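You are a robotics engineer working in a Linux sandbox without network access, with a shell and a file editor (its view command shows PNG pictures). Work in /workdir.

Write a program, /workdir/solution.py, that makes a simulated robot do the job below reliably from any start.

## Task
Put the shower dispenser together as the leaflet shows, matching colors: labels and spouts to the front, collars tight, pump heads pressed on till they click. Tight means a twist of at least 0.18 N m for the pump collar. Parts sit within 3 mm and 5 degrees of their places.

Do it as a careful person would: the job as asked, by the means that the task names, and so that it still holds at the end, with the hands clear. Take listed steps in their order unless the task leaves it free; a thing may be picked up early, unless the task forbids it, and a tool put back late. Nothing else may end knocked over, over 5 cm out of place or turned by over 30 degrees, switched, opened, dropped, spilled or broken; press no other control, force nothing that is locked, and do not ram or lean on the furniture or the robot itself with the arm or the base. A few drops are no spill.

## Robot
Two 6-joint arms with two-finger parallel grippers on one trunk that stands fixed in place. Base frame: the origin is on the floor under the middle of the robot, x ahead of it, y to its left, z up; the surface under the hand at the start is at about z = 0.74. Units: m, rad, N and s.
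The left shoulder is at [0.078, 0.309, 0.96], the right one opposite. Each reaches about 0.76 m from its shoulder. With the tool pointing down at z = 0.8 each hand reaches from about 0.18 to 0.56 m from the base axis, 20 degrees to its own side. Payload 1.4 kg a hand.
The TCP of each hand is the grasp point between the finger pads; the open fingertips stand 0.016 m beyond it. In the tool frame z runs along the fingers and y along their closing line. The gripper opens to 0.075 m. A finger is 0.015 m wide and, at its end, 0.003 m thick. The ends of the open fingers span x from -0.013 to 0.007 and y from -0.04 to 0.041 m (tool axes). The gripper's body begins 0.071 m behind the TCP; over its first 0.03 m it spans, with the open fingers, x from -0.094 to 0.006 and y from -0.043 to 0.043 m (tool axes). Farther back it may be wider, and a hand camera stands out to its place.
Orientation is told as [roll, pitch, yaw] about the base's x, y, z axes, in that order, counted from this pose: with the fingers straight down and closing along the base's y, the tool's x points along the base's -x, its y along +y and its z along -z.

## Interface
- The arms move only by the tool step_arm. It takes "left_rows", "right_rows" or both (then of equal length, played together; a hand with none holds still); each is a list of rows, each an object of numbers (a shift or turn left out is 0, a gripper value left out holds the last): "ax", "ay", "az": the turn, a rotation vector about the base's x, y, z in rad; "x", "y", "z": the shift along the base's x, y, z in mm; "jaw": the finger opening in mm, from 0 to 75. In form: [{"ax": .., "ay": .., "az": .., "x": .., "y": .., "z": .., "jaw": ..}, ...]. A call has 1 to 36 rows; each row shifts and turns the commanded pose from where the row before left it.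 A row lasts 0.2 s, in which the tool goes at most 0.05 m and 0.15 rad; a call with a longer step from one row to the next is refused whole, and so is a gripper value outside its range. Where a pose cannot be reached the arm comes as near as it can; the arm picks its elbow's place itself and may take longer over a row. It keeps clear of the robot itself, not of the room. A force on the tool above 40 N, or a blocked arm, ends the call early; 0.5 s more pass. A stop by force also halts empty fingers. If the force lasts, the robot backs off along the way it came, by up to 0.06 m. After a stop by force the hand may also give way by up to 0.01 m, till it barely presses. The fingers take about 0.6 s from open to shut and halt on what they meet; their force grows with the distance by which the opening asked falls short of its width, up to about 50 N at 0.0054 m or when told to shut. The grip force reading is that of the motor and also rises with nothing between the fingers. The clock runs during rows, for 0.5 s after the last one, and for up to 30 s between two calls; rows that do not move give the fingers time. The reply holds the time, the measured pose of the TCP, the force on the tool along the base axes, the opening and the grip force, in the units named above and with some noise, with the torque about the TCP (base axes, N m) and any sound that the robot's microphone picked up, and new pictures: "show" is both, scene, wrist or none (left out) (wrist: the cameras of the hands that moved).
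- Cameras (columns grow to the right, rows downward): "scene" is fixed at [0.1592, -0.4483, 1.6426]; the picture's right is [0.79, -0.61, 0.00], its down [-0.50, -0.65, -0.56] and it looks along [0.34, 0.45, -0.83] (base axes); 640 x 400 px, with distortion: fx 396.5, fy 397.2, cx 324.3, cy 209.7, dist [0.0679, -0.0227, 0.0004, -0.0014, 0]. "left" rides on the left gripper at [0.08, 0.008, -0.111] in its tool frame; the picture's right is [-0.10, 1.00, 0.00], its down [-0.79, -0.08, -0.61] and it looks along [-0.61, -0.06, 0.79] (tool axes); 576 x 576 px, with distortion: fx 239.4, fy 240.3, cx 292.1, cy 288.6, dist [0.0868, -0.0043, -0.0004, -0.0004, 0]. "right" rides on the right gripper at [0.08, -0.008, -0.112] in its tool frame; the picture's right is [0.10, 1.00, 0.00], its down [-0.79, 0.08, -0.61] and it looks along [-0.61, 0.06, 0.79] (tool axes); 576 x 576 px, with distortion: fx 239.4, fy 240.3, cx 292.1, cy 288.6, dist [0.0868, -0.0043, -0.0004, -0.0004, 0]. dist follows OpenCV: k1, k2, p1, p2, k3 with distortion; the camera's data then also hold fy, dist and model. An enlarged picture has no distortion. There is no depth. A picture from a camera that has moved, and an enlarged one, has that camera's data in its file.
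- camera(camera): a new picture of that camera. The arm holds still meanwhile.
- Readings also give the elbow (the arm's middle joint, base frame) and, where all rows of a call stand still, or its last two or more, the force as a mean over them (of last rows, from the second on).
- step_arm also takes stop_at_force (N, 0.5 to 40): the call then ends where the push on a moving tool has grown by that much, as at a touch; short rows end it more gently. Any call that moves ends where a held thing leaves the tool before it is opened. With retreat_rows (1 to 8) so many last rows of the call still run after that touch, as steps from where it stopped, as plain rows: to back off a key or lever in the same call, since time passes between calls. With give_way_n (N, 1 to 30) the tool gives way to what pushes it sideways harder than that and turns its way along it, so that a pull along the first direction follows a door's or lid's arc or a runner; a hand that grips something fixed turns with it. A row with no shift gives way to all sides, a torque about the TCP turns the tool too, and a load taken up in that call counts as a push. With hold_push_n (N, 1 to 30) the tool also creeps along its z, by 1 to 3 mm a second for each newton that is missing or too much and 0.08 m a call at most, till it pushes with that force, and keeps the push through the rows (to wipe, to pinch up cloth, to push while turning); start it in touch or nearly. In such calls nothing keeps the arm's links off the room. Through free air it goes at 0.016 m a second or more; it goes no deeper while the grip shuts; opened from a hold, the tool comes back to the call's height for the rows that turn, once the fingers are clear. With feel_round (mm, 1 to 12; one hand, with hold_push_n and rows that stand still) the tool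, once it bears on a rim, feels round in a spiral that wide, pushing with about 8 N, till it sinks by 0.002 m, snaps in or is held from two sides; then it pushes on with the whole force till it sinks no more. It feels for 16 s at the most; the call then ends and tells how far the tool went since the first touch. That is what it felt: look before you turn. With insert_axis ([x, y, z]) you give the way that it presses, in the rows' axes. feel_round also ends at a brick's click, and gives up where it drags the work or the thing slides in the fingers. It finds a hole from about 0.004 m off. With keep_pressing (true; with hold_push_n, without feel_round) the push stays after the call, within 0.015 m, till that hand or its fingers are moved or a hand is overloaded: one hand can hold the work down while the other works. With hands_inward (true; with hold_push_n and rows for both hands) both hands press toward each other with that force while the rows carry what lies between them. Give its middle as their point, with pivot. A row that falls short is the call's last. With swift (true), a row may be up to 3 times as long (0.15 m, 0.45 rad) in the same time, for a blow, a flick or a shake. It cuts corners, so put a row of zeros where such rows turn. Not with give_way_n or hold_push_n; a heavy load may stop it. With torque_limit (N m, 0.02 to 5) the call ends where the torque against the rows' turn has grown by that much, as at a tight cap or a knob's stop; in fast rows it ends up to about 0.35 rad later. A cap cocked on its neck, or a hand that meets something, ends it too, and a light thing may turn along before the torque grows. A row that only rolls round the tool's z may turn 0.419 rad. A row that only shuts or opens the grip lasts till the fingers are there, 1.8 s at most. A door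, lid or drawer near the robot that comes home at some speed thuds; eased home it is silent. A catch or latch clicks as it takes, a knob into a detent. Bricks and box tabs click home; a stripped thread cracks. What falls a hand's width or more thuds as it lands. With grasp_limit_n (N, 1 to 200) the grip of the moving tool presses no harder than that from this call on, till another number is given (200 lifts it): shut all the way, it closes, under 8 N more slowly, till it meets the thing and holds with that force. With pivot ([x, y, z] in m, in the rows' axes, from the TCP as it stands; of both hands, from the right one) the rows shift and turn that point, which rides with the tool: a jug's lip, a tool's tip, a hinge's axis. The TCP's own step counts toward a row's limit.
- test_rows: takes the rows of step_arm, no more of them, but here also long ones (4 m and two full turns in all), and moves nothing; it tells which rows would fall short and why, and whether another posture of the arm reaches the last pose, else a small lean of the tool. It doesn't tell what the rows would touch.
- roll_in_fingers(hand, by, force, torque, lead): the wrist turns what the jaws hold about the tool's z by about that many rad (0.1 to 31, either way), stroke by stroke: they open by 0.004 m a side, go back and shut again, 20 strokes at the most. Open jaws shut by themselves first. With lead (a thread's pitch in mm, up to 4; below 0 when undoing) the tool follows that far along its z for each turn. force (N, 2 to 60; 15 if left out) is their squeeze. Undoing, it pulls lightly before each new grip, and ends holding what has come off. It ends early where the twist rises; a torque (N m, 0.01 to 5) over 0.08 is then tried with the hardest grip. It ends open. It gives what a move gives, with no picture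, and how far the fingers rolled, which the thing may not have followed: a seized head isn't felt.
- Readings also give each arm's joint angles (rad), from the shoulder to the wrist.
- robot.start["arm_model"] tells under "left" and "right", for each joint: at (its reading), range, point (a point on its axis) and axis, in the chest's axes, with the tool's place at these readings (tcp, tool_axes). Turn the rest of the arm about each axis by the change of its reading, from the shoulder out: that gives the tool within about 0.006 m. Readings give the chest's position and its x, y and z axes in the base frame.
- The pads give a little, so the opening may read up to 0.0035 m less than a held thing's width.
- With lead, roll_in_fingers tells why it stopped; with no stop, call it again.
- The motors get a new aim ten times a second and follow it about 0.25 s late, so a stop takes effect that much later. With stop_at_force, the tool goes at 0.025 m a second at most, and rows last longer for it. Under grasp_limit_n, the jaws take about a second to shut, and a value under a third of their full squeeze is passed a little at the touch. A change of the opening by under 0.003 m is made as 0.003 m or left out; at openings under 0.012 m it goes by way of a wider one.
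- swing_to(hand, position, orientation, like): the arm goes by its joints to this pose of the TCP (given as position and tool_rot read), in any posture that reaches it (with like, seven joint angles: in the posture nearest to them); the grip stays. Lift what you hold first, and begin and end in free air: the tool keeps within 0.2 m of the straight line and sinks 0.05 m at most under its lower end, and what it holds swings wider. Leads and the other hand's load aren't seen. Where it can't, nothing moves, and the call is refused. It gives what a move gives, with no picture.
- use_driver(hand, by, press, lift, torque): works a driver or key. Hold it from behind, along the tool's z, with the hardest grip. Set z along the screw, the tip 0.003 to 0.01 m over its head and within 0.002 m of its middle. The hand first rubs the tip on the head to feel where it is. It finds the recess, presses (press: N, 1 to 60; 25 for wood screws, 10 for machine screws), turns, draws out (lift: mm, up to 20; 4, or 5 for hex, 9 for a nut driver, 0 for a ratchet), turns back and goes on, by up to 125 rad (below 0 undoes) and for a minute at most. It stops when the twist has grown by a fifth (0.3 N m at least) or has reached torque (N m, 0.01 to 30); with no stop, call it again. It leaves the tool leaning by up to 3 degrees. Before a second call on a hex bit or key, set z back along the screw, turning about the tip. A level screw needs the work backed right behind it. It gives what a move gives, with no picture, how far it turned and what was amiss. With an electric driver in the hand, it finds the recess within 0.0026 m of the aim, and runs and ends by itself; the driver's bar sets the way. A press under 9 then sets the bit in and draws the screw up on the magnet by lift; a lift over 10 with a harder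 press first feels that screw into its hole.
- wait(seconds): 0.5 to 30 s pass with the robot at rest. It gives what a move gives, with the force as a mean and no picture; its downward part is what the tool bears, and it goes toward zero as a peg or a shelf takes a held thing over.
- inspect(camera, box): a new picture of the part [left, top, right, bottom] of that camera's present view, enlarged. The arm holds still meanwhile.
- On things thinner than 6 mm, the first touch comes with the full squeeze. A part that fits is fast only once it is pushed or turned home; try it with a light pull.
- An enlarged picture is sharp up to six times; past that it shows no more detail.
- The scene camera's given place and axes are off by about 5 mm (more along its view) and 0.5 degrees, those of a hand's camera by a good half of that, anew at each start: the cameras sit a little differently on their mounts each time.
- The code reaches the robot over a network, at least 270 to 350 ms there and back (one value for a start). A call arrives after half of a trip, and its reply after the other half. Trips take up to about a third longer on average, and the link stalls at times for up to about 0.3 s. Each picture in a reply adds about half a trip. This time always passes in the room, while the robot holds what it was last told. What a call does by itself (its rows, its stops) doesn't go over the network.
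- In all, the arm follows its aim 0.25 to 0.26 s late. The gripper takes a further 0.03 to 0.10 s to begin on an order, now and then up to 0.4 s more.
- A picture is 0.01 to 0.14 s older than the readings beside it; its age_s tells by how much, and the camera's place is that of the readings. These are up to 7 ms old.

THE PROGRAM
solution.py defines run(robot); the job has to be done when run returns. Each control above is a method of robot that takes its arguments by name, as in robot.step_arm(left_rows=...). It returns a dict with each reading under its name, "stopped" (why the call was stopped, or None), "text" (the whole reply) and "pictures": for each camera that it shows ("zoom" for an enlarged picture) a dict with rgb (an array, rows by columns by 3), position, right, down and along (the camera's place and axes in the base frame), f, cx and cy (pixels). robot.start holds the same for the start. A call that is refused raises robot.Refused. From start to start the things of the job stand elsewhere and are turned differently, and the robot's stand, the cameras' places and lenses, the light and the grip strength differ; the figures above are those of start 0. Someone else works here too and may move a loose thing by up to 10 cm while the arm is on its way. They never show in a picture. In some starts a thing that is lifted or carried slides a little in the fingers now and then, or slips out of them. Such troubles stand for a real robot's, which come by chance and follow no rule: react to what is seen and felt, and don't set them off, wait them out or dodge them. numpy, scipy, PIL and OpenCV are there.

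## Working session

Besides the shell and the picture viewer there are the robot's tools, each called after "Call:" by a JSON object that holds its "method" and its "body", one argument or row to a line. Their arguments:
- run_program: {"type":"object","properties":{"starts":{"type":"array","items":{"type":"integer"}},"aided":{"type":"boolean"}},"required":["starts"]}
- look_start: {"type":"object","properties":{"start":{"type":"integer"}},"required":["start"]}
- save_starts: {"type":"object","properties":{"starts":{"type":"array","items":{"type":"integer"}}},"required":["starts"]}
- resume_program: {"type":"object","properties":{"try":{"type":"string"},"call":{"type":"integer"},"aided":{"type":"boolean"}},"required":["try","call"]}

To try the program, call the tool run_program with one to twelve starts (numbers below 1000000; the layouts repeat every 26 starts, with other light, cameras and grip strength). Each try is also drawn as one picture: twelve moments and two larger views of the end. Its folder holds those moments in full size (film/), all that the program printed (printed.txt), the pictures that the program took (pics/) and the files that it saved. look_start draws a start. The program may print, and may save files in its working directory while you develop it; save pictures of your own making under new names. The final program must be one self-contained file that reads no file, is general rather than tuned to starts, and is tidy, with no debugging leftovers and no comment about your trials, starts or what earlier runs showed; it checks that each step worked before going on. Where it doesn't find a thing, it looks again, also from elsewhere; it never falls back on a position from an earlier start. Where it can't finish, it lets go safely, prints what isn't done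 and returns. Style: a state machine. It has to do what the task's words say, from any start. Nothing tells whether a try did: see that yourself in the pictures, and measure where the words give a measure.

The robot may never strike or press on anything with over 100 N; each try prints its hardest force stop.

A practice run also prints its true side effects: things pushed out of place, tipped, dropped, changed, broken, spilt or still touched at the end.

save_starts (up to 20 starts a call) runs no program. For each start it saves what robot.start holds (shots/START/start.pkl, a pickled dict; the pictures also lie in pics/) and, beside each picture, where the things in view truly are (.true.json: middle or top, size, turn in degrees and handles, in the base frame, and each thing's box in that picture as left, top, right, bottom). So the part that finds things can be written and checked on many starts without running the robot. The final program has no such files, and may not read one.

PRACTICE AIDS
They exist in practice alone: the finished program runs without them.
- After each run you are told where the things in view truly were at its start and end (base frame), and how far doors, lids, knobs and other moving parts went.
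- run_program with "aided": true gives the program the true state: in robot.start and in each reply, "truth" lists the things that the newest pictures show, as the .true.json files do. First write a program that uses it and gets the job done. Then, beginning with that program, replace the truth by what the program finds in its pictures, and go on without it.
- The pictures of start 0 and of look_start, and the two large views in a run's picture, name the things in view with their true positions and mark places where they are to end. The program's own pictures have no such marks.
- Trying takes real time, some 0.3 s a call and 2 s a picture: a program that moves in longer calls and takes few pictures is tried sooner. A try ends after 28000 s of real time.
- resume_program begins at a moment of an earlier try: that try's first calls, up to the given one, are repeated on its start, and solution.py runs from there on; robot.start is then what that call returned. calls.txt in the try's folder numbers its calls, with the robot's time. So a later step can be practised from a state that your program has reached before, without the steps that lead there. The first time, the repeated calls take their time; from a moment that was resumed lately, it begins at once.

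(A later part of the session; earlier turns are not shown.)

```bash
cd /workdir && cat src/i_driver.py src/j_job.py
```

```text
# ------------------------------------------------------------------------------------------- moving and looking

ROW_KEYS = ('x', 'y', 'z', 'ax', 'ay', 'az')
MOST_ROWS, ROW_SHIFT, ROW_TURN = 36, 0.049, 0.147


class Trouble(Exception):
    """Something did not go as planned; the job takes stock and tries again."""


class Driver:
    """Sends the arms along paths of joint angles, and takes the pictures."""

    def __init__(self, robot, world, planner):
        self.robot, self.world, self.planner = robot, world, planner
        self.reply = robot.start

    def note(self, reply, arm):
        self.reply = reply
        for each in self.world.arms:
            each.take_reading(each.read_pose(reply), moved=each is arm)
            each.width = reply[each.name + '_gripper_width']

    def send(self, arm, commands, jaw=None, **options):
        """Plays joint commands as rows. Tells why the arm was stopped, if it was."""
        corners = np.vstack([arm.command, np.clip(commands, LOWEST, HIGHEST)])
        tools = chain(arm.mount, corners)[:, -1]
        parts = np.ceil(np.maximum(*(size / most for size, most in zip(steps_of(tools), (ROW_SHIFT, ROW_TURN)))) * 1.05)
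        path = resample(corners, np.maximum(parts, 1))
        while len(path) > 1:
            part, path = path[:MOST_ROWS + 1], path[MOST_ROWS:]
            tools = chain(arm.mount, part)[:, -1]
            steps = np.c_[np.diff(tools[:, :3, 3], axis=0) / MM, rotvec(tools[1:] @ inverse(tools[:-1]))]
            rows = [dict(zip(ROW_KEYS, step)) for step in steps.tolist()]
            if jaw is not None:
                rows[0]['jaw'], arm.jaw = float(jaw / MM), jaw
            reply = self.robot.step_arm(**{arm.name + '_rows': rows}, **options)
            arm.command = part[-1]
            if reply['stopped']:
                dense = resample(part, np.full(len(part) - 1, 20))
                arm.command = dense[np.argmin(length(dense - joints_for(arm.mount, arm.read_pose(reply))))]
                arm.adrift = True
            self.note(reply, arm)
            if reply['stopped']:
                return reply['stopped']
        return None

    def follow(self, arm, path, jaw=None):
        """Takes the links along a path that starts where they are."""
        stopped = self.send(arm, arm.commands(path), jaw)
        if stopped:
            raise Trouble(f'the {arm.name} arm was stopped: {stopped}')

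    def travel(self, arm, goal, jaw=None):
        """Goes to some joint angles by a free way, slower where there is little room."""
        self.regain(arm)
        corners = self.planner.route(arm, goal)
        if corners is None:
            raise Trouble(f'no free way for the {arm.name} arm')
        q = resample(corners, np.abs(np.diff(corners, axis=0)).max(1) / 0.04 + 0.01)
        pace = 0.35 + 0.55 * ramp(self.planner.room(arm, q), 0.01, 0.05)
        pace[[0, -1]] = 0.15
        shifts, turns = steps_of(arm.tools(q))
        path = resample(q, np.maximum(shifts / ROW_SHIFT, turns / ROW_TURN) * 2 / (pace[1:] + pace[:-1]) + 1e-3)
        self.follow(arm, path, jaw)
        arm.learn_friction(path)

    def regain(self, arm):
        """After a stop the command is known only roughly; a swing in free air sets it anew."""
        if arm.adrift and self.planner.room(arm, arm.q[None])[0] > 0.015:
            arm.command = np.clip(arm.link, LOWEST, HIGHEST)
            T = chain(arm.mount, arm.command)[-1]
            angles = Rotation.from_matrix((T @ inverse(DOWN))[:3, :3]).as_euler('xyz')
            self.note(self.robot.swing_to(hand=arm.name, position=T[:3, 3].tolist(), orientation=angles.tolist()), arm)
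            arm.adrift = False

    def line(self, arm, tools, pace=0.012):
        """The path along straight lines through some tool poses, with so many metres to a row."""
        path, T = [arm.q], arm.pose
        for goal in tools:
            step = twist_of(inverse(T) @ goal)
            rows = int(max(length(step[:3]), 0.2 * length(step[3:])) / pace) + 1
            path += [arm.joints(T @ motion(step * k / rows)) for k in range(1, rows + 1)]
            T = goal
        if arm.margin(np.array(path[1:])).min() < -1.5 * DEG:
            raise Trouble(f'out of the reach of the {arm.name} arm')

    def glide(self, arm, *tools, pace=0.012, jaw=None):
        self.follow(arm, self.line(arm, tools, pace), jaw)

    def settle(self, arm, tool, point, tolerance, tries=3):
        """Brings the tool to a pose in small steps, till a point of the tool's frame is there."""
        for k in range(tries):
            miss = (arm.pose - tool) @ np.r_[point, 1]
            if max(length(miss[:2]), 0.6 * abs(miss[Z])) < tolerance * (1 + 0.2 * k):
                break
            self.glide(arm, tool)

    def bear(self, arm, path, forces, point, **options):
        """Takes the links along a path while the tool presses down at a point, with a force for each row."""
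        commands = arm.commands(path)[-len(path) + 1:]
        give = [arm.give_under(q, np.array([0.0, 0.0, -force]), point) for q, force in zip(path[1:], forces)]
        return self.send(arm, commands + give, **options)

    def set_jaw(self, arm, jaw, **options):
        self.send(arm, arm.command[None], jaw, **options)

    def picture(self, arm, points=None, border=0.0):
        """A picture from a hand's camera, enlarged to some points with a border round them."""
        if points is None:
            raw = self.robot.camera(camera=arm.name)['pictures'][arm.name]
        else:
            P = apply(inverse(arm.camera.pose), points)
            uv = np.clip(arm.lens.project(P), 0, arm.lens.size)
            pixels = 4 + border * arm.lens.f[0] / max(np.median(P[:, Z]), 0.05)
            half = np.clip(np.ptp(uv, axis=0).max() / 2 + pixels, 48, arm.lens.size.min() / 2)
            middle = np.clip((uv.min(0) + uv.max(0)) / 2, half, arm.lens.size - half)
            box = np.r_[middle - half, middle + half].round().astype(int).tolist()
            raw = self.robot.inspect(camera=arm.name, box=box)['pictures']['zoom']
        picture = Picture(raw, arm.camera)
        arm.take_reading(picture.read @ inverse(arm.eye))
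        return picture


def steps_of(tools):
    """How far a tool shifts and turns from pose to pose."""
    return length(np.diff(tools[:, :3, 3], axis=0)), length(rotvec(tools[1:] @ inverse(tools[:-1])))


# ------------------------------------------------------------------------------------------------------- the job

REGIONS = np.array([(-0.04, 0.0), (0.01, -0.26), (-0.05, 0.25), (0.13, 0.3), (0.12, 0.0), (-0.08, 0.42), (0.25, 0.42),
                    (-0.1, -0.4), (0.2, -0.38), (-0.12, -0.14), (0.25, 0.14)])
REGION_RADIUS = 0.15
PUMP_SEAT, COLLAR_SEAT, HEAD_SEAT = NECK_TOP - FLANGE, 117.0, 155.0
SQUEEZE = 8 * MM


def disc(middle, radius):
    a = np.arange(8) * np.pi / 4
    return middle + np.c_[radius * np.cos(a), radius * np.sin(a), np.zeros(8)]


@dataclass(eq=False)
class Step:
    """A part, and its place in the frame of the part that bears it."""
    thing: Thing
    support: Thing
    place: np.ndarray
    done: bool = False
    failures: int = 0

    @property
    def goal(self):
        return self.support.pose @ self.place


class Job:
    """The state machine. Each state does its work, checks it and returns the next state."""

    def __init__(self, robot):
        self.world = World(robot.start)
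        self.planner = Planner(self.world)
        self.driver = Driver(robot, self.world, self.planner)
        self.stages, self.step, self.move = [], None, None

    # Looking

    def rest_pose(self, arm):
        return arm.joints(shift(0.27, 0.37 * arm.side, 1.06) @ leaning(0.0, 12 * DEG))

    def go(self, arm, q, jaw=None):
        """Takes an arm to some joint angles; the other one makes way if it has to."""
        other = self.world.other(arm)
        if self.planner.apart(arm, np.linspace(arm.q, q, 8)[1:]).min() < 0.045:
            self.driver.travel(other, self.rest_pose(other))
        self.driver.travel(arm, q, jaw)

    def view(self, arm, points, heading, elevation, distance, busy=None):
        q = self.planner.viewpoint(arm, points, heading, elevation, distance, busy)
        if q is not None and np.abs(q - arm.q).max() > 0.02:
            self.go(arm, q, OPEN)
        return q is not None

    def look(self, arm, points, border, *things, insist=()):
        """Takes a picture of some points. Tells for each thing whether it is where it is thought to be."""
        picture = self.driver.picture(arm, points, border)
        return [self.world.watch(picture, thing, thing in insist) for thing in things]

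    def scan(self, arm, middle, heading, wanted, radius=REGION_RADIUS):
        """Looks at a part of the table, for the wanted things among others."""
        world = self.world
        if not self.view(arm, disc(middle + [0, 0, 0.02], 0.5 * radius), heading, 62 * DEG, 0.46):
            return None
        picture = self.driver.picture(arm, disc(middle + [0, 0, 0.02], radius + 0.04))
        for thing in world.known():
            if length(thing.centre - middle) < radius + 0.12:
                world.watch(picture, thing)
        for thing in wanted:
            if not thing.known:
                world.search(picture, thing, middle, radius + 0.03)
        return picture

    def find(self, thing, near):
        """Searches the table for a thing, from where it was expected outwards, with both hands' cameras."""
        world = self.world
        thing.known = False
        regions = apply(world.board, np.c_[REGIONS, np.zeros(len(REGIONS))])
        regions = [np.r_[near[:2], MAT], *regions[np.argsort(length(regions - near))]]
        for second in (False, True):
            for middle in regions:
                arm = world.arms[int((middle[Y] < 0) != (second and abs(middle[Y]) < 0.22))]
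                self.scan(arm, middle, arm.side * (0.7 if second and middle[Y] * arm.side > 0.22 else -0.3), [thing])
                if thing.known:
                    return
        raise Trouble(f'the {thing.name} is nowhere to be seen')

    # States

    def survey(self):
        """Finds the holder and the parts, and reads from the dots which bottle goes where."""
        world, (left, right) = self.world, self.world.arms
        for arm in world.arms:
            fingers = apply(arm.pose, np.array([(x, y, z) for x, z in ((0, 0.016), (-0.05, -0.03)) for y in (-0.05, 0.05)]))
            world.check_mount(self.driver.picture(arm, fingers, 0.01), arm)
        for x, y in ((0.5, 0.05), (0.55, -0.1), (0.55, 0.2), (0.4, 0.0)):
            if not world.holder.known:
                self.scan(left, np.array([x, y, MAT]), -0.3, [world.holder], 0.2)
        if not world.holder.known:
            raise Trouble('the holder is nowhere to be seen')
        middles = apply(world.board, np.c_[REGIONS, np.zeros(len(REGIONS))])
        dots = world.read_dots(self.scan(left, middles[0], -0.4, [world.trough]))
        for region, heading in ((2, -0.1), (3, 0.0), (3, -0.8), (3, 0.7)):
            if region == 2 or not all(bottle.label[0] - bottle.label[1:].max() > 0.7 for bottle in world.bottles):
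                self.scan(left, middles[region], heading, world.bottles + world.heads)
        dots += world.read_dots(self.scan(right, middles[0], 0.4, [world.trough]))
        self.scan(right, middles[1], 0.1, [world.rack, world.yoke] + world.collars)
        if not world.rack.known:
            self.find(world.rack, middles[1])
        for pump, y in zip(world.pumps, (0.05, 0.0, -0.05)):
            pump.restart(world.rack, world.rack.pose @ shift(0, y, (119 - FLANGE) * MM), spread([1, 1, 0.3], [1, 1, 0.1]),
                         (0, 0, FLANGE * MM))
            pump.known = True
        self.lay_out(max(permutations(range(3)), key=lambda order: dots[range(3), order].sum()))
        return self.choose

    def lay_out(self, sockets):
        """Lists the leaflet's steps, given the socket of each colour."""
        world, holder = self.world, self.world.holder
        from_left = sorted(range(3), key=lambda k: -sockets[k])
        bottles = [world.bottles[k] for k in from_left]
        collars = sorted(world.collars, key=lambda collar: -collar.centre[Y])
        self.stages = [
            [Step(world.trough, holder, shift(-33.35 * MM, 0, FLOOR * MM))],
            [Step(world.bottles[k], holder, shift(SOCKET_X * MM, SOCKETS[sockets[k]] * MM, FLOOR * MM))
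             for k in from_left[::-1]],
            [Step(world.yoke, holder, shift(SOCKET_X * MM, 0, (FLOOR + SHOULDER) * MM))],
            [Step(pump, bottle, shift(z=PUMP_SEAT * MM)) for pump, bottle in zip(world.pumps, bottles)],
            [Step(collar, bottle, shift(z=COLLAR_SEAT * MM)) for collar, bottle in zip(collars, bottles)],
            [Step(world.heads[k], world.bottles[k], shift(z=HEAD_SEAT * MM)) for k in from_left[::-1]]]

    def choose(self):
        """Picks the next part of the leaflet's present step, and the way to move it."""
        steps = next(([step for step in stage if not step.done] for stage in self.stages
                      if not all(step.done for step in stage)), None)
        if steps is None:
            return None
        steps.sort(key=lambda step: (step.failures, step.thing.tilt > 30 * DEG))
        for self.step in steps:
            if not self.step.thing.known:
                self.find(self.step.thing, self.step.thing.centre)
            self.move = self.planner.move(self.step.thing, self.step.goal)
            if self.move:
                return self.approach
        raise Trouble(f'no grip reaches the {self.step.thing.name}')

    def over(self, thing, grip):
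        """The tool's pose on a thing, and how far above it the fingertips are well over the thing."""
        tool = thing.pose @ grip
        near = thing.points[length((thing.points - tool[:3, 3])[:, :2]) < 0.06]
        return tool, max(near[:, Z].max() - tool[Z, 3], 0.0) + TIPS_OVER

    def approach(self):
        """Puts one hand's camera on watch and the other hand over the part, and sees that the part is still there."""
        world, move, thing = self.world, self.move, self.step.thing
        arm = move.arm
        tool, height = self.over(thing, move.grip)
        if move.final:
            self.post(np.array([arm.joints(shift(z=height) @ tool)]))
        self.go(arm, arm.joints(shift(z=height) @ tool), opening(move.width, FINGER_ROOM + 3 * MM))
        before = thing.pose
        thing.loosen(spread([2, 2, 0.1], [0.1, 0.1, 2]), about=thing.shape.centre)
        bearer = [thing.parent] if isinstance(thing.parent, Thing) else []
        if not self.look(arm, thing.points, 0.02, *bearer, thing, insist=[*bearer, thing][:1])[-1]:
            thing.known = False
            if not world.search(self.driver.picture(arm), thing, apply(before, thing.shape.centre[None])[0], 0.13):
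                self.find(thing, apply(before, thing.shape.centre[None])[0])
            return self.choose
        change = twist_of(inverse(before @ move.grip) @ thing.pose @ move.grip)
        return self.grasp if length(change[:3]) < 0.012 and length(change[3:]) < 12 * DEG else self.choose

    def post(self, also):
        """Sets the idle hand's camera to watch the part's place from its own side."""
        move, thing = self.move, self.step.thing
        arm, other = move.arm, self.world.other(move.arm)
        over = shift(z=np.array([0.0, thing.kind.entry, thing.kind.heights[-1] * MM])) @ move.target
        points = np.vstack([apply(over[-1], thing.shape.points), disc(over[-1, :3, 3], 0.012)])
        self.view(other, points, arm.side * 55 * DEG, 30 * DEG, 0.34, np.vstack([also, arm.joints(over @ move.grip)]))

    def grasp(self):
        """Takes the part, lifts it, and sees how it sits in the fingers."""
        driver, move, thing = self.driver, self.move, self.step.thing
        arm = move.arm
        tool, height = self.over(thing, move.grip)
        driver.glide(arm, shift(z=height - 0.012) @ tool, shift(z=0.004) @ tool, jaw=opening(move.width, FINGER_ROOM))
        self.look(arm, thing.points, 0.01, thing)
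        driver.settle(arm, thing.pose @ move.grip, (0, 0, PAD), 1.5 * MM)
        driver.set_jaw(arm, max(move.width - SQUEEZE, 0.0))
        if not -4.5 * MM < arm.width - move.width < 4 * MM:
            raise Trouble(f'the fingers closed to {arm.width / MM:.0f} mm on the {thing.name}')
        thing.hang_on(arm)
        arm.held = thing
        pad = apply(thing.local @ move.grip, np.array([[0, 0, PAD]]))[0]
        thing.local = shift(y=-pad[Y]) @ thing.local
        thing.loosen(spread([1, 1, 1], 2), arm.pose, apply(move.grip, np.array([[0, 0, PAD]]))[0])
        driver.glide(arm, shift(z=thing.kind.lift) @ arm.pose, pace=0.02)
        if not self.look(arm, thing.points, 0.015, thing, insist=[thing])[0]:
            raise Trouble(f'the {thing.name} is not in the hand as it should be')
        return self.carry

    def place(self, height):
        """The pose of the held part at a height over where it is to go."""
        move, step = self.move, self.step
        if not move.final:
            return shift(z=height) @ move.target
        aside = shift(-step.thing.kind.aside * MM * ramp(height, 6 * MM, 11 * MM), 0, height)
        return step.goal @ aside @ turn(Z, np.arctan2(*(inverse(step.goal) @ move.target)[[Y, X], X]))

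    def target(self, height):
        return self.place(height) @ inverse(self.step.thing.local)

    def miss(self):
        """How far the held part is beside its way down, and how high it is over its place."""
        thing = self.step.thing
        height = (inverse(self.place(0.0)) @ thing.pose)[Z, 3]
        foot = thing.shape.points[thing.shape.points[:, Z] < MM]
        return length((apply(thing.pose, foot) - apply(self.place(height), foot))[:, :2]).mean(), height

    def carry(self):
        """Takes the part over its place, or over a place where it can be gripped anew."""
        step = self.step
        self.move = move = self.planner.move(step.thing, step.goal)
        if move is None:
            raise Trouble(f'no place can be reached with the {step.thing.name}')
        if move.final:
            self.post(move.arm.q[None])
        self.go(move.arm, move.arm.joints(self.target(step.thing.kind.entry + 0.005 if move.final else 0.03)))
        return self.insert if move.final else self.put_down

    def bearers(self):
        """What the part goes on, and what else tells where that is."""
        world, step = self.world, self.step
        if step.thing.kind is YOKE:
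            return [world.holder] + world.bottles
        return [step.support] + [thing for thing in world.known(step.thing) if thing.parent is step.support
                                 and step.support is not world.holder]

    def watch_joint(self):
        """Looks at the held part and at what it goes on with both cameras, and sees that both are there."""
        arm, thing, bearers = self.move.arm, self.step.thing, self.bearers()
        points = np.vstack([thing.points, apply(self.place(0.0), thing.shape.points)])
        own = self.look(arm, points, 0.02, thing, *bearers, insist=[thing])
        other = self.look(self.world.other(arm), points, 0.02, *bearers, thing, insist=[bearers[0], thing])
        if not (own[0] or other[-1]):
            raise Trouble(f'the {thing.name} is not in the hand as it should be')
        if not any(own[1:] + other[:-1]):
            raise Trouble(f'the {bearers[0].name} is not where it was')

    def insert(self):
        """Lines the part up under both cameras, going down step by step, and lowers it into its place."""
        driver, arm, thing = self.driver, self.move.arm, self.step.thing
        kind = thing.kind
        self.world.holder.loosen(spread([1.5, 1.5, 0], [0, 0, 0.7]))
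        thing.loosen(spread(0.5, 0.7), arm.pose, inverse(thing.local)[:3, 3])
        for height in kind.heights:
            if self.miss()[1] > height * MM + 2 * STAIRS[0]:
                driver.glide(arm, self.target(height * MM + STAIRS[0]))
            for k, stair in enumerate(STAIRS[1:]):
                if k < 2 or k == 3:
                    self.watch_joint()
                beside, over = self.miss()
                if k and beside < kind.tolerance * MM * (0.8 + 0.2 * k) or beside < 0.5 * kind.tolerance * MM:
                    break
                driver.glide(arm, self.target(height * MM + stair))
        return self.lower

    def lower(self):
        driver, arm, thing = self.driver, self.move.arm, self.step.thing
        last = thing.kind.heights[-1] * MM
        for height in (last - 0.016, -0.002) if last > 0.02 else (-0.002,):
            way = [h for h in (0.011, 0.006) if thing.kind.aside and height < h]
            driver.glide(arm, *map(self.target, way + [height]), pace=0.007)
            if self.miss()[1] > height + 0.007:
                raise Trouble(f'the {thing.name} does not go down into its place')
        return self.release

    def put_down(self):
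        arm, thing = self.move.arm, self.step.thing
        self.look(arm, thing.points, 0.015, thing)
        self.driver.glide(arm, self.target(0.008), self.target(-0.003), pace=0.008)
        return self.release

    def release(self):
        driver, move, step = self.driver, self.move, self.step
        arm, thing = move.arm, step.thing
        height = self.miss()[1]
        thing.hang_on(step.support if move.final else Room)
        arm.held = None
        driver.set_jaw(arm, opening(move.width, RELEASE_ROOM))
        thing.local = inverse(thing.parent.pose) @ shift(z=-height) @ thing.pose
        thing.loosen(spread([1.5, 1.5, 2], [1.5, 1.5, 2]), about=thing.shape.centre)
        driver.glide(arm, shift(z=self.over(thing, move.grip)[1]) @ arm.pose, pace=0.015)
        return self.verify

    def verify(self):
        step, arm = self.step, self.move.arm
        if self.move.final:
            for each in (arm, self.world.other(arm)):
                self.look(each, step.thing.points, 0.02, *self.bearers(), step.thing)
            step.done = True
        else:
            self.look(arm, step.thing.points, 0.02, step.thing)
        return self.choose
```

```bash
cd /workdir && cat dev/harness.py dev/mock.py dev/dbg.py ov.py t5.py
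```

```text
"""development wrapper: recording, checkpoints, logging"""
import sys,os,pickle,time,io,traceback
sys.path.insert(0,'/workdir/dev')
import main as M
from main import *
from rec import Rec
np.set_printoptions(precision=2,suppress=True,linewidth=200)
SHARED={k:v for k,v in vars(M).items() if isinstance(v,Kind)}
SHARED.update({k+'.shape':v.shape for k,v in list(SHARED.items())})
class P(pickle.Pickler):
    def persistent_id(s,o):
        if isinstance(o,Rec) or type(o).__name__=='Mock': return 'robot'
        if isinstance(o,(Kind,Shape)):
            for k,v in SHARED.items():
                if v is o: return k
class U(pickle.Unpickler):
    robot=None
    def persistent_load(s,k): return s.robot if k=='robot' else SHARED[k]
def dumps(o):
    f=io.BytesIO();P(f).dump(o);return f.getvalue()
def loads(b,robot=None):
    u=U(io.BytesIO(b));u.robot=robot;return u.load()
def entries(path):
    with open(path,'rb') as f:
        while True:
            try: yield pickle.load(f)
            except (EOFError,pickle.UnpicklingError): return
class Log:
    def __init__(s,robot): s.robot=robot;s.f=open('log.txt','w');s.ck=open('ck.pkl','wb');s.ov=open('ov.pkl','wb');s.t=0
    def __call__(s,*a):
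        s.t=s.robot.last.get('time_s',s.t);print('%d %.0f'%(s.robot.n,s.t),*a,file=s.f,flush=True)
def instrument(job,robot):
    log=Log(robot);job_world=job.world
    watch0,search0,settle0,pic0=World.match,World.search,Driver.settle,Driver.picture
    def match(w,picture,thing):
        m=watch0(w,picture,thing);d=twist_of(inverse(inverse(picture.camera.pose)@thing.pose)@m.T)
        c=motion(d)[:3]@np.r_[thing.shape.centre,1]-thing.shape.centre
        log('   see',thing.name,'%.2f/%d d=%.1f %.1fdeg'%(m.support,m.points,length(c)*1e3,np.degrees(length(d[3:]))))
        pickle.dump((robot.n,thing.name,m.T,m.support,{t.name:inverse(picture.camera.pose)@t.pose for t in w.known()},[(inverse(picture.camera.pose)@a.pose,a.width) for a in w.arms]),log.ov);log.ov.flush()
        return m
    def search(w,picture,thing,*a):
        r=search0(w,picture,thing,*a);log('   search',thing.name,r,thing.centre.round(3) if r else '');return r
    miss0=Job.miss
    def miss(j):
        r=miss0(j);log('  miss %.1f h %.1f'%(r[0]*1e3,r[1]*1e3),(inverse(j.place(r[1]))@j.step.thing.pose)[:2,3]*1e3);return r
    def settle(d,arm,tool,point,tol,**k):
        n=robot.n;settle0(d,arm,tool,point,tol,**k);log('  settle %d calls'%(robot.n-n),((arm.pose-tool)@np.r_[point,1])[:3]*1e3)
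    Job.miss=miss
    World.match,World.search,Driver.settle=match,search,settle
    return log
def start(robot,resume=None):
    robot=Rec(robot)
    if resume:
        run,n=resume;e=[e for e in entries(f'/workdir/runs/{run}/ck.pkl') if e[0]==n][-1]
        job=loads(e[2],robot);robot.n=n;state=getattr(job,e[1])
    else: job=Job(robot);state=job.survey
    return robot,job,state,instrument(job,robot)
def checkpoint(job,robot,log,name):
    keep=job.driver.reply;job.driver.reply={k:v for k,v in keep.items() if k!='pictures'}
    pickle.dump((robot.n,name,dumps(job)),log.ck);log.ck.flush();job.driver.reply=keep
    s,m=job.step,job.move
    log('==',name,s.thing.name if s else '',('%s lean %.0f head %.0f %s'%(m.arm.name,np.degrees(np.arccos(-m.arm.pose[2,2])),np.degrees(np.arctan2(-m.arm.pose[0,1],m.arm.pose[1,1])),'' if m.final else 'STAGE')) if m else '','cpu %.0f'%time.process_time())
"""offline stand-in for the robot: kinematic arms with friction, truth-fed vision"""
import sys;sys.path.insert(0,'/workdir/dev')
from harness import *
import copy
ST=pickle.load(open('/workdir/shots/0/start.pkl','rb'))
class Mock:
    Refused=RuntimeError
    def __init__(s,seed,board=None,lie=None):
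        s.r=r=np.random.default_rng(seed);s.t=0.;s.n=0;s.hits={};s.pics=0
        bx,by=board or [(.548,-.02),(.498,-.02),(.448,.13),(.498,.03),(.498,.08),(.448,-.02),(.398,.03),(.398,.13),(.448,.08),(.548,.03)][seed%10]
        B=shift(bx,by,MAT);s.B=B;U=r.uniform;P={}
        P['holder']=B@shift(.045);P['rack']=B@shift(.11,-.26);P['yoke']=B@shift(-.095,-.255,.012)
        for k in range(3):
            P[f'pump {k+1}']=P['rack']@shift(0,.05-.05*k,.011);P[f'collar {k+1}']=B@shift(.005+U(-.02,.02),-.19-.065*k+U(-.012,.012))
        s.shape={t.name:t.shape for t in World(ST).things};s.kind={t.name:t.kind for t in World(ST).things}
        def put(n,f,gap=.008):
            for _ in range(500):
                T=f();pts=apply(T,s.shape[n].points)
                if all(s.shape[m].distance(apply(inverse(Q),pts)).min()>gap and s.shape[n].distance(apply(inverse(T)@Q,s.shape[m].points)).min()>gap for m,Q in P.items()): break
            P[n]=T
        put('trough',lambda:B@shift(U(-.135,-.06),U(-.04,.06))@turn(Z,r.normal(0,.35)))
        for c,y in zip(COLOURS,(.316,.17,.245)): put(c+' head',lambda:B@shift(U(-.125,-.07),y+U(-.04,.02))@turn(Z,U(0,7)))
        lie=r.random()<.4 if lie is None else lie;lc=COLOURS[r.integers(3)]
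        for c in COLOURS:
            if lie and c==lc: put(c+' bottle',lambda:shift(min(bx+U(.16,.21),.715),by+U(.27,.34),TABLE+.026)@turn(Z,U(-.3,.7))@turn(Y,np.pi/2)@turn(Z,r.integers(4)*np.pi/2))
            else: put(c+' bottle',lambda:B@shift(U(-.04,.135),U(.16,.33))@turn(Z,U(0,7)),.02)
        s.P=P;s.on={'pump 1':'rack','pump 2':'rack','pump 3':'rack'};s.A={}
        w=World(ST)
        for a in w.arms:
            s.A[a.name]=dict(mount=a.mount,base=a.mount@motion(r.normal(0,1,6)*spread(4,.3)),off=r.normal(0,1,6)*np.array([.6,.6,.6,2.2,2,2.2])*DEG,q=a.link.copy(),cmd=chain(a.mount,a.link)[-1],jaw=.075,width=.075,held=None,eye=a.eye,cam=a.eye@motion(r.normal(0,1,6)*spread(2,.2)),side=a.side)
        s.start=dict(ST);s.last={};s.turns={}
    def tool(s,h): a=s.A[h];return chain(a['base'],a['q']+a['off'])[-1]
    def reply(s,stopped=None):
        d=dict(stopped=stopped,text='',time_s=s.t,pictures={})
        for h,a in s.A.items():
            T=chain(a['mount'],a['q'])[-1];d[h+'_position']=T[:3,3];d[h+'_tool_rot']=Rotation.from_matrix((T@inverse(DOWN))[:3,:3]).as_euler('xyz');d[h+'_gripper_width']=a['width'];d[h+'_torque']=[0,0,0];d[h+'_contact_force']=[0,0,0]
        s.last=d;return d
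    def hit(s,k,v):
        if v<-.001: s.hits[k]=min(s.hits.get(k,(0,0)),(round(v*1e3),s.n))
    def step_arm(s,**kw):
        s.n+=1;h='left' if 'left_rows' in kw else 'right';a=s.A[h];rows=kw[h+'_rows'];assert 1<=len(rows)<=36
        s.t+=.2*len(rows)+.85
        for row in rows:
            v=np.array([row.get(k,0) for k in 'xyz'])*MM;w=np.array([row.get(k,0) for k in('ax','ay','az')]);assert length(v)<=.05 and length(w)<=.15,(v,w)
            a['cmd']=pose(Rotation.from_rotvec(w).as_matrix()@a['cmd'][:3,:3],a['cmd'][:3,3]+v);c=joints_for(a['mount'],a['cmd'])
            k=s.r.uniform(.8,1.2,6);a['q']=np.clip(a['q'],c-k*np.array([.3,.75,.45,.7,.55,.5])*DEG,c+k*np.array([.3,.8,.8,.5,.5,.4])*DEG)
            T=s.tool(h)
            if a['held']: s.P[a['held'][0]]=T@a['held'][1]
            if 'jaw' in row: s.set_jaw(h,row['jaw']*MM)
            b=hand_balls(a['width'],a['side']);pts=apply(T,b[:,:3]);s.hit((h,'table'),(pts[:,Z]-b[:,3]-TABLE).min())
            for n,Q in s.P.items():
                if a['held'] and a['held'][0]==n: continue
                d=(s.shape[n].distance(apply(inverse(Q),pts))-b[:,3])
                s.hit((h,n),(d[FINGERS:] if n=='trough' else d[TIPS:]).min())
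        return s.reply()
    def set_jaw(s,h,jaw):
        a=s.A[h];T=s.tool(h);pad=apply(T,np.array([[0,0,PAD]]))[0];a['jaw']=jaw
        if a['held']:
            if jaw>a['held'][2]: s.drop(a['held'][0]);a['held']=None;a['width']=jaw
            return
        best=None
        for n,Q in s.P.items():
            k=s.kind[n]
            if k.holds:
                d=length(apply(Q@k.grips,np.array([[0,0,PAD]]))[:,0]-pad);i=np.argmin(d)
                if d[i]<.008 and jaw<k.widths[i]<a['width'] and (best is None or d[i]<best[0]): best=d[i],n,k.widths[i],apply(inverse(T)@Q@k.grips[i],np.array([[0,0,PAD]]))[0]
        if best:
            _,n,w,p=best;a['held']=(n,shift(y=-p[Y])@inverse(T)@s.P[n],w);a['width']=w-.001;s.on.pop(n,0);s.t+=.4
        else: a['width']=jaw
    def drop(s,n):
        Q=s.P[n];H=s.P['holder'];k=s.kind[n];bottles=[c+' bottle' for c in COLOURS if c+' bottle' in s.on]
        seats={id(TROUGH):[('holder',H@shift(-.03335,0,.008))],id(YOKE):[('holder',H@shift(.0255,0,.1143))],id(BOTTLE):[('holder',H@shift(.0255,y*MM,.008)) for y in SOCKETS]}.get(id(k)) or [(b,s.P[b]@shift(z={id(PUMP):PUMP_SEAT,id(COLLAR):COLLAR_SEAT,id(HEAD):HEAD_SEAT}[id(k)]*MM)) for b in bottles]
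        for on,G in seats:
            D=inverse(G)@Q
            if length(D[:2,3])<.006 and D[Z,3]<.03:
                yaw=np.arctan2(D[Y,X],D[X,X]);s.P[n]=G@turn(Z,yaw if k in(PUMP,COLLAR,HEAD) else np.round(yaw/np.pi*2)*np.pi/2);s.on[n]=on;return
        if Q[Z,Z]>.7: s.P[n]=shift(*Q[:2,3],MAT)@turn(Z,np.arctan2(Q[Y,X],Q[X,X]))
        else:
            G=shift(*Q[:2,3],MAT+.026)@turn(Z,np.arctan2(Q[Y,Z],Q[X,Z]))@turn(Y,np.pi/2);D=inverse(G)@Q;s.P[n]=G@turn(Z,np.round(np.arctan2(D[Y,X],D[X,X])/np.pi*2)*np.pi/2)
    def swing_to(s,hand,position,orientation):
        s.n+=1;s.A[hand]['cmd']=pose(Rotation.from_euler('xyz',orientation).as_matrix(),position)@DOWN;s.t+=1.5;return s.reply()
    def wait(s,seconds): s.n+=1;s.t+=seconds+.35;return s.reply()
    def camera(s,camera,box=None):
        s.n+=1;s.t+=.5;s.pics+=1;a=s.A[camera];C=chain(a['mount'],a['q'])[-1]@a['eye'];raw=dict(ST['pictures'][camera],position=C[:3,3],right=C[:3,0],down=C[:3,1],along=C[:3,2],true=s.tool(camera)@a['cam'],hand=camera)
        if box:
            assert min(box)>=0 and max(box)<=576;k=576/(box[2]-box[0]);raw.update(f=raw['f']*k,fy=raw['f']*k,cx=(raw['cx']-box[0])*k,cy=(raw['cy']-box[1])*k,dist=None)
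        return dict(pictures={'zoom' if box else camera:raw})
    inspect=camera
def patch(m):
    def init(p,raw,camera):
        Lens.__init__(p,raw);p.camera=camera;u,_,vt=np.linalg.svd(np.c_[raw['right'],raw['down'],raw['along']]);p.read=pose(u@vt,raw['position']);p.true=raw.get('true');p.hand=raw.get('hand')
    Picture.__init__=init
    def twins(t): return [n for n in m.P if m.kind[n] is t.kind and (t.kind in(PUMP,COLLAR) or n==t.name)]
    def nearest(t,n,view,T):
        yaws={id(BOTTLE):4,id(TROUGH):2,id(YOKE):2,id(RACK):2,id(PUMP):360,id(COLLAR):360}.get(id(t.kind),1);S=view@m.P[n]@turn(Z,np.arange(yaws)*2*np.pi/yaws)
        return S[np.argmax((S[:,:3,:3]*T[:3,:3]).sum((1,2)))]
    def measure(w,p,t,S,T):
        pts,normal,rim=outline(p,t.shape,S,w.blockers(p.camera,t),most=60)
        if len(pts)<6: return Match(T)
        Pp=apply(S,pts);uv=p.project(Pp);g=np.stack([((p.project(Pp+1e-5*a)-uv)*normal).sum(1) for a in S[:3,:3].T],1)/1e-5;J=np.c_[g,np.cross(pts,g)]
        k=25/len(pts)/(.12+(p.f[0]/np.median(Pp[:,Z])*.2*MM)**2);return Match(S,J.T@J*k,J.T@m.r.normal(0,1,len(pts))*k**.5*.7,.7,len(pts)*4)
    def match(w,p,t):
        m.t+=.15;T,J=w.belief.relative(p.camera,t);view=inverse(p.true);S=min((nearest(t,n,view,T) for n in twins(t)),key=lambda S:length((S-T)[:3,3]))
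        d=twist_of(inverse(T)@S);C=J@w.belief.cov@J.T+np.diag(spread(1.5,1)**2);mm=measure(w,p,t,S,T)
        if d@np.linalg.solve(C,d)>45: return Match(T,points=measure(w,p,t,T,T).points,support=.1)
        return mm
    def search(w,p,t,middle,radius):
        m.t+=.5;view=inverse(p.true)
        for n in twins(t):
            S=view@m.P[n];T=p.camera.pose@S;c=apply(T,t.shape.centre[None])
            if t.kind is BOTTLE: k=turn(Z,m.r.integers(4)*np.pi/2);S=S@k;T=T@k
            if length((c[0]-middle)[:2])>radius or c[0,Z]>.86 or any(o.shape.distance(apply(inverse(o.pose),c))[0]<.004 for o in w.known(t)): continue
            mm=measure(w,p,t,S,S)
            if mm.points<40 or p.inside(p.project(apply(S,t.shape.points))).mean()<.75: continue
            Q=m.P[n]@(k if t.kind is BOTTLE else np.eye(4));G=pose(Q[:3,:3],[*T[:2,3],Q[Z,3]])
            t.restart(Room,G,t.kind.rests[0].sigma,t.shape.centre);t.known,t.label=True,np.zeros(4);w.accept(p,t,mm);return True
        return False
    def mount(w,p,arm): w.belief.learn(arm.camera,arm,inverse(m.A[arm.name]['cam'])@motion(m.r.normal(0,1,6)*spread(.4,.1)),np.diag(spread(.5,.3)**-2))
    def label(w,p,b):
        T=inverse(p.camera.pose)@b.pose;S=inverse(p.true)@m.P[b.name]
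        for k in range(4):
            F=T@turn(Z,k*np.pi/2);c=apply(F,np.array([[-.026,0,.07]]))
            if unit(c[0])@F[:3,X]>.2 and p.inside(p.project(c))[0] and not hidden(c,w.blockers(p.camera,b))[0]: b.label[k]+=1 if F[:3,X]@S[:3,X]>.7 else -1
        k=int(np.argmax(b.label));b.rename(turn(Z,k*np.pi/2));b.label=np.roll(b.label,-k)
    World.match,World.search,World.check_mount,World.read_label=match,search,mount,label
    World.read_dots=lambda w,p:np.eye(3)[::-1].copy()
def trial(seed,verbose=False,hook=None,**kw):
    m=Mock(seed,**kw);patch(m);job=Job(m);state=job.survey;t0=time.process_time();seq=[];troubles=[]
    while state and m.t<2500:
        if verbose: print(m.n,'%.0f'%m.t,state.__name__,job.step.thing.name if job.step else '',end=' | ')
        if state.__name__=='release': seq.append(job.step.thing.name.split()[-1 if job.step.thing.tint in COLOURS else 0][:2]+job.move.arm.name[0].upper()+'%.0f'%np.degrees(np.arccos(-job.move.arm.pose[2,2]))+('' if job.move.final else '*'))
        if hook: hook(m,job,state)
        try: state=state()
        except Trouble as t:
            troubles.append(f'{state.__name__}: {t}')
            if not hasattr(job,'recover'): break
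            job.trouble=t;state=job.recover
    ok=sum(n in m.on and m.on[n]!='rack' for n in m.P);lab=all((inverse(m.P['holder'])@m.P[c+' bottle'])[0,0]>.9 for c in COLOURS)
    print(seed,m.B[:2,3],'placed',ok,'' if lab else 'LABEL','t=%.0f cpu=%.0f pics=%d'%(m.t,time.process_time()-t0,m.pics),' '.join(seq),m.hits or '',troubles or '')
    return m,job
if __name__=='__main__':
    for s in range(int(sys.argv[1]),int(sys.argv[2])): trial(s,len(sys.argv)>3)
"""development helpers for main.py"""
import sys,pickle,json,time
sys.path.insert(0,'/workdir/dev')
import numpy as np,cv2
import main as M
from main import *
import rec
from PIL import Image
np.set_printoptions(precision=2,suppress=True,linewidth=200)
def save(ims,out='/workdir/v/a.png',cols=3,scale=1):
    if scale!=1: ims=[cv2.resize(i,None,fx=scale,fy=scale,interpolation=cv2.INTER_AREA) for i in ims]
    h=max(i.shape[0] for i in ims);w=max(i.shape[1] for i in ims);rows=(len(ims)+cols-1)//cols
    A=np.zeros((rows*h,min(cols,len(ims))*w,3),np.uint8)
    for k,i in enumerate(ims): A[k//cols*h:k//cols*h+i.shape[0],k%cols*w:k%cols*w+i.shape[1]]=i
    Image.fromarray(A).save(out)
def draw(w,pic,text='',things=None,gamma=.75,hands=False):
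    im=np.uint8(255*(pic.rgb/255)**gamma).copy()
    items=[(t.pose,t.shape,t) for t in (things or w.known())]+[(a.pose,hand_shape(round(a.width/MM)),None) for a in w.arms if hands]
    for P,shape,t in items:
        T=inverse(pic.camera.pose)@P
        X_,n,rim=outline(pic,shape,T,w.blockers(pic.camera,t) if t else np.zeros((0,3,3)),most=200)
        for p in pic.project(apply(T,X_)): cv2.circle(im,(int(p[0]*16),int(p[1]*16)),10,(255,0,0) if t and t.tint not in('orange','wood') else (0,60,255),-1,cv2.LINE_AA,4)
    cv2.putText(im,str(text),(4,22),0,.7,(0,0,0),4);cv2.putText(im,str(text),(4,22),0,.7,(255,255,0),2)
    return im
NAMES={'holder':'holder','trough':'trough','yoke':'yoke','teal bottle':'shampoo','purple bottle':'conditioner','orange bottle':'body wash','teal head':'teal pump','purple head':'purple pump','orange head':'orange pump','pump':'dip tube','collar':'collar'}
def compare(w,truth):
    """errors against the truth, after matching the holders"""
    H=[t for t in truth if 'holder' in t['name']]
    G=np.eye(4)
    if H and w.holder.known: G=shift(*H[0]['centre'][:2],MAT)@turn(Z,np.radians(H[0]['yaw']+90))@inverse(w.holder.pose)
    out={}
    for t in w.things:
        key=NAMES.get(t.name) or NAMES.get(t.name.split()[0])
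        c=[x for x in truth if key and key in x['name']]
        if not c: continue
        if not t.known: out[t.name]=None;continue
        P=G@t.pose;ce=apply(P,t.shape.centre[None])[0];x=min(c,key=lambda x:length(ce-x['centre']))
        per={BOTTLE_:360 for BOTTLE_ in ()}.get(0) or (360 if t.kind in(BOTTLE,HEAD) else 180)
        dy=0 if t.kind in(PUMP,COLLAR) or x['tilt']>30 else (np.degrees(np.arctan2(P[1,0],P[0,0]))-90-x['yaw']+per/2)%per-per/2
        out[t.name]=np.r_[(ce-x['centre'])*1e3,dy,np.degrees(t.tilt)-x['tilt']]
    return out
def fmt(e): return ' | '.join('%s %s'%(k,'--' if v is None else ' '.join('%.1f'%x for x in v)) for k,v in e.items())
def replay(path):
    """yields (world, n, tag, picture, arm, truth) for each picture of a recorded run, keeping the arms' readings"""
    L=rec.load(path);st=rec.unpack(L[0][3]);w=World(st);A={a.name:a for a in w.arms}
    truth=list({(t['name'],tuple(t['centre'])):t for l in L for t in l[3].get('truth',[])}.values())
    for n,name,kw,r,tag in L[1:]:
        r=rec.unpack(r)
        for a in w.arms:
            for row in kw.get(a.name+'_rows',[]):
                T=chain(a.mount,a.command)[-1];T=pose(Rotation.from_rotvec([row.get(k,0) for k in('ax','ay','az')]).as_matrix()@T[:3,:3],T[:3,3]+np.array([row.get(k,0) for k in 'xyz'])*MM);a.command=joints_for(a.mount,T)
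            if name=='step_arm': a.take_reading(a.read_pose(r),a.name+'_rows' in kw);a.width=r[a.name+'_gripper_width']
        if name in('camera','inspect'):
            a=A[kw['camera']];p=Picture(list(r['pictures'].values())[0],a.camera);a.take_reading(p.read@inverse(a.eye))
            yield w,n,tag,p,a,truth
"""python3 ov.py RUN n1 n2 ... : pictures of these calls with the matched outlines (green = prior, red = match)"""
from dev.dbg import *
from harness import entries
run=sys.argv[1];args=sys.argv[2:];opt={a[0]:float(a[2:]) for a in args if '=' in a};ns=[int(a) for a in args if '=' not in a]
W=World(pickle.load(open('shots/0/start.pkl','rb')));S={t.name:t.shape for t in W.things}
ov={}
for e in entries(f'runs/{run}/ov.pkl'): ov.setdefault(e[0],[]).append(e)
ims={}
for n,name,kw,r,tag in entries(f'runs/{run}/rec.pkl'):
    if n in ns and r['pictures']:
        p=Picture(list(rec.unpack(r)['pictures'].values())[0],None);im=np.uint8(255*(p.rgb/255)**.8).copy();txt=f'{n} {kw.get("camera","")[:1]}'
        for _,name,T,sup,poses,hands in ov.get(n,[]):
            bl=np.vstack([apply(P,S[k].triangles) for k,P in poses.items() if k!=name]+[apply(P,hand_shape(round(w/MM)).triangles) for P,w in hands])
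            for TT,col in ([(poses[name],(0,255,0))] if opt.get('p') else [])+[(T,(255,0,0) if 'orange' not in name else (0,60,255))]:
                X_,_,_=outline(p,S[name],TT,bl,most=130)
                for q in p.project(apply(TT,X_)): cv2.circle(im,(int(q[0]*16),int(q[1]*16)),14,col,-1,cv2.LINE_AA,4)
            txt+=' %s%.2f'%(name.split()[-1][:2] if name[-1].isalpha() else name[:2],sup)
        cv2.putText(im,txt,(4,22),0,.7,(0,0,0),4);cv2.putText(im,txt,(4,22),0,.7,(255,255,0),2);ims[n]=im
save([ims[n] for n in ns if n in ims],cols=int(opt.get('c',3)),scale=opt.get('s',.75))
import sys,os;sys.path.insert(0,'/workdir/dev')
os.makedirs('/tmp/x_start36',exist_ok=True);os.chdir('/tmp/x_start36')
import mock
from harness import *
m=mock.Mock(5,lie=False);mock.patch(m)
r0=m.reply
def reply(*a):
    d=r0(*a);d['left_grasp_force']=d['right_grasp_force']=0;return d
m.reply=reply
sys.path.insert(0,'/workdir');import solution
solution.run(m);print(m.t,m.hits)
```

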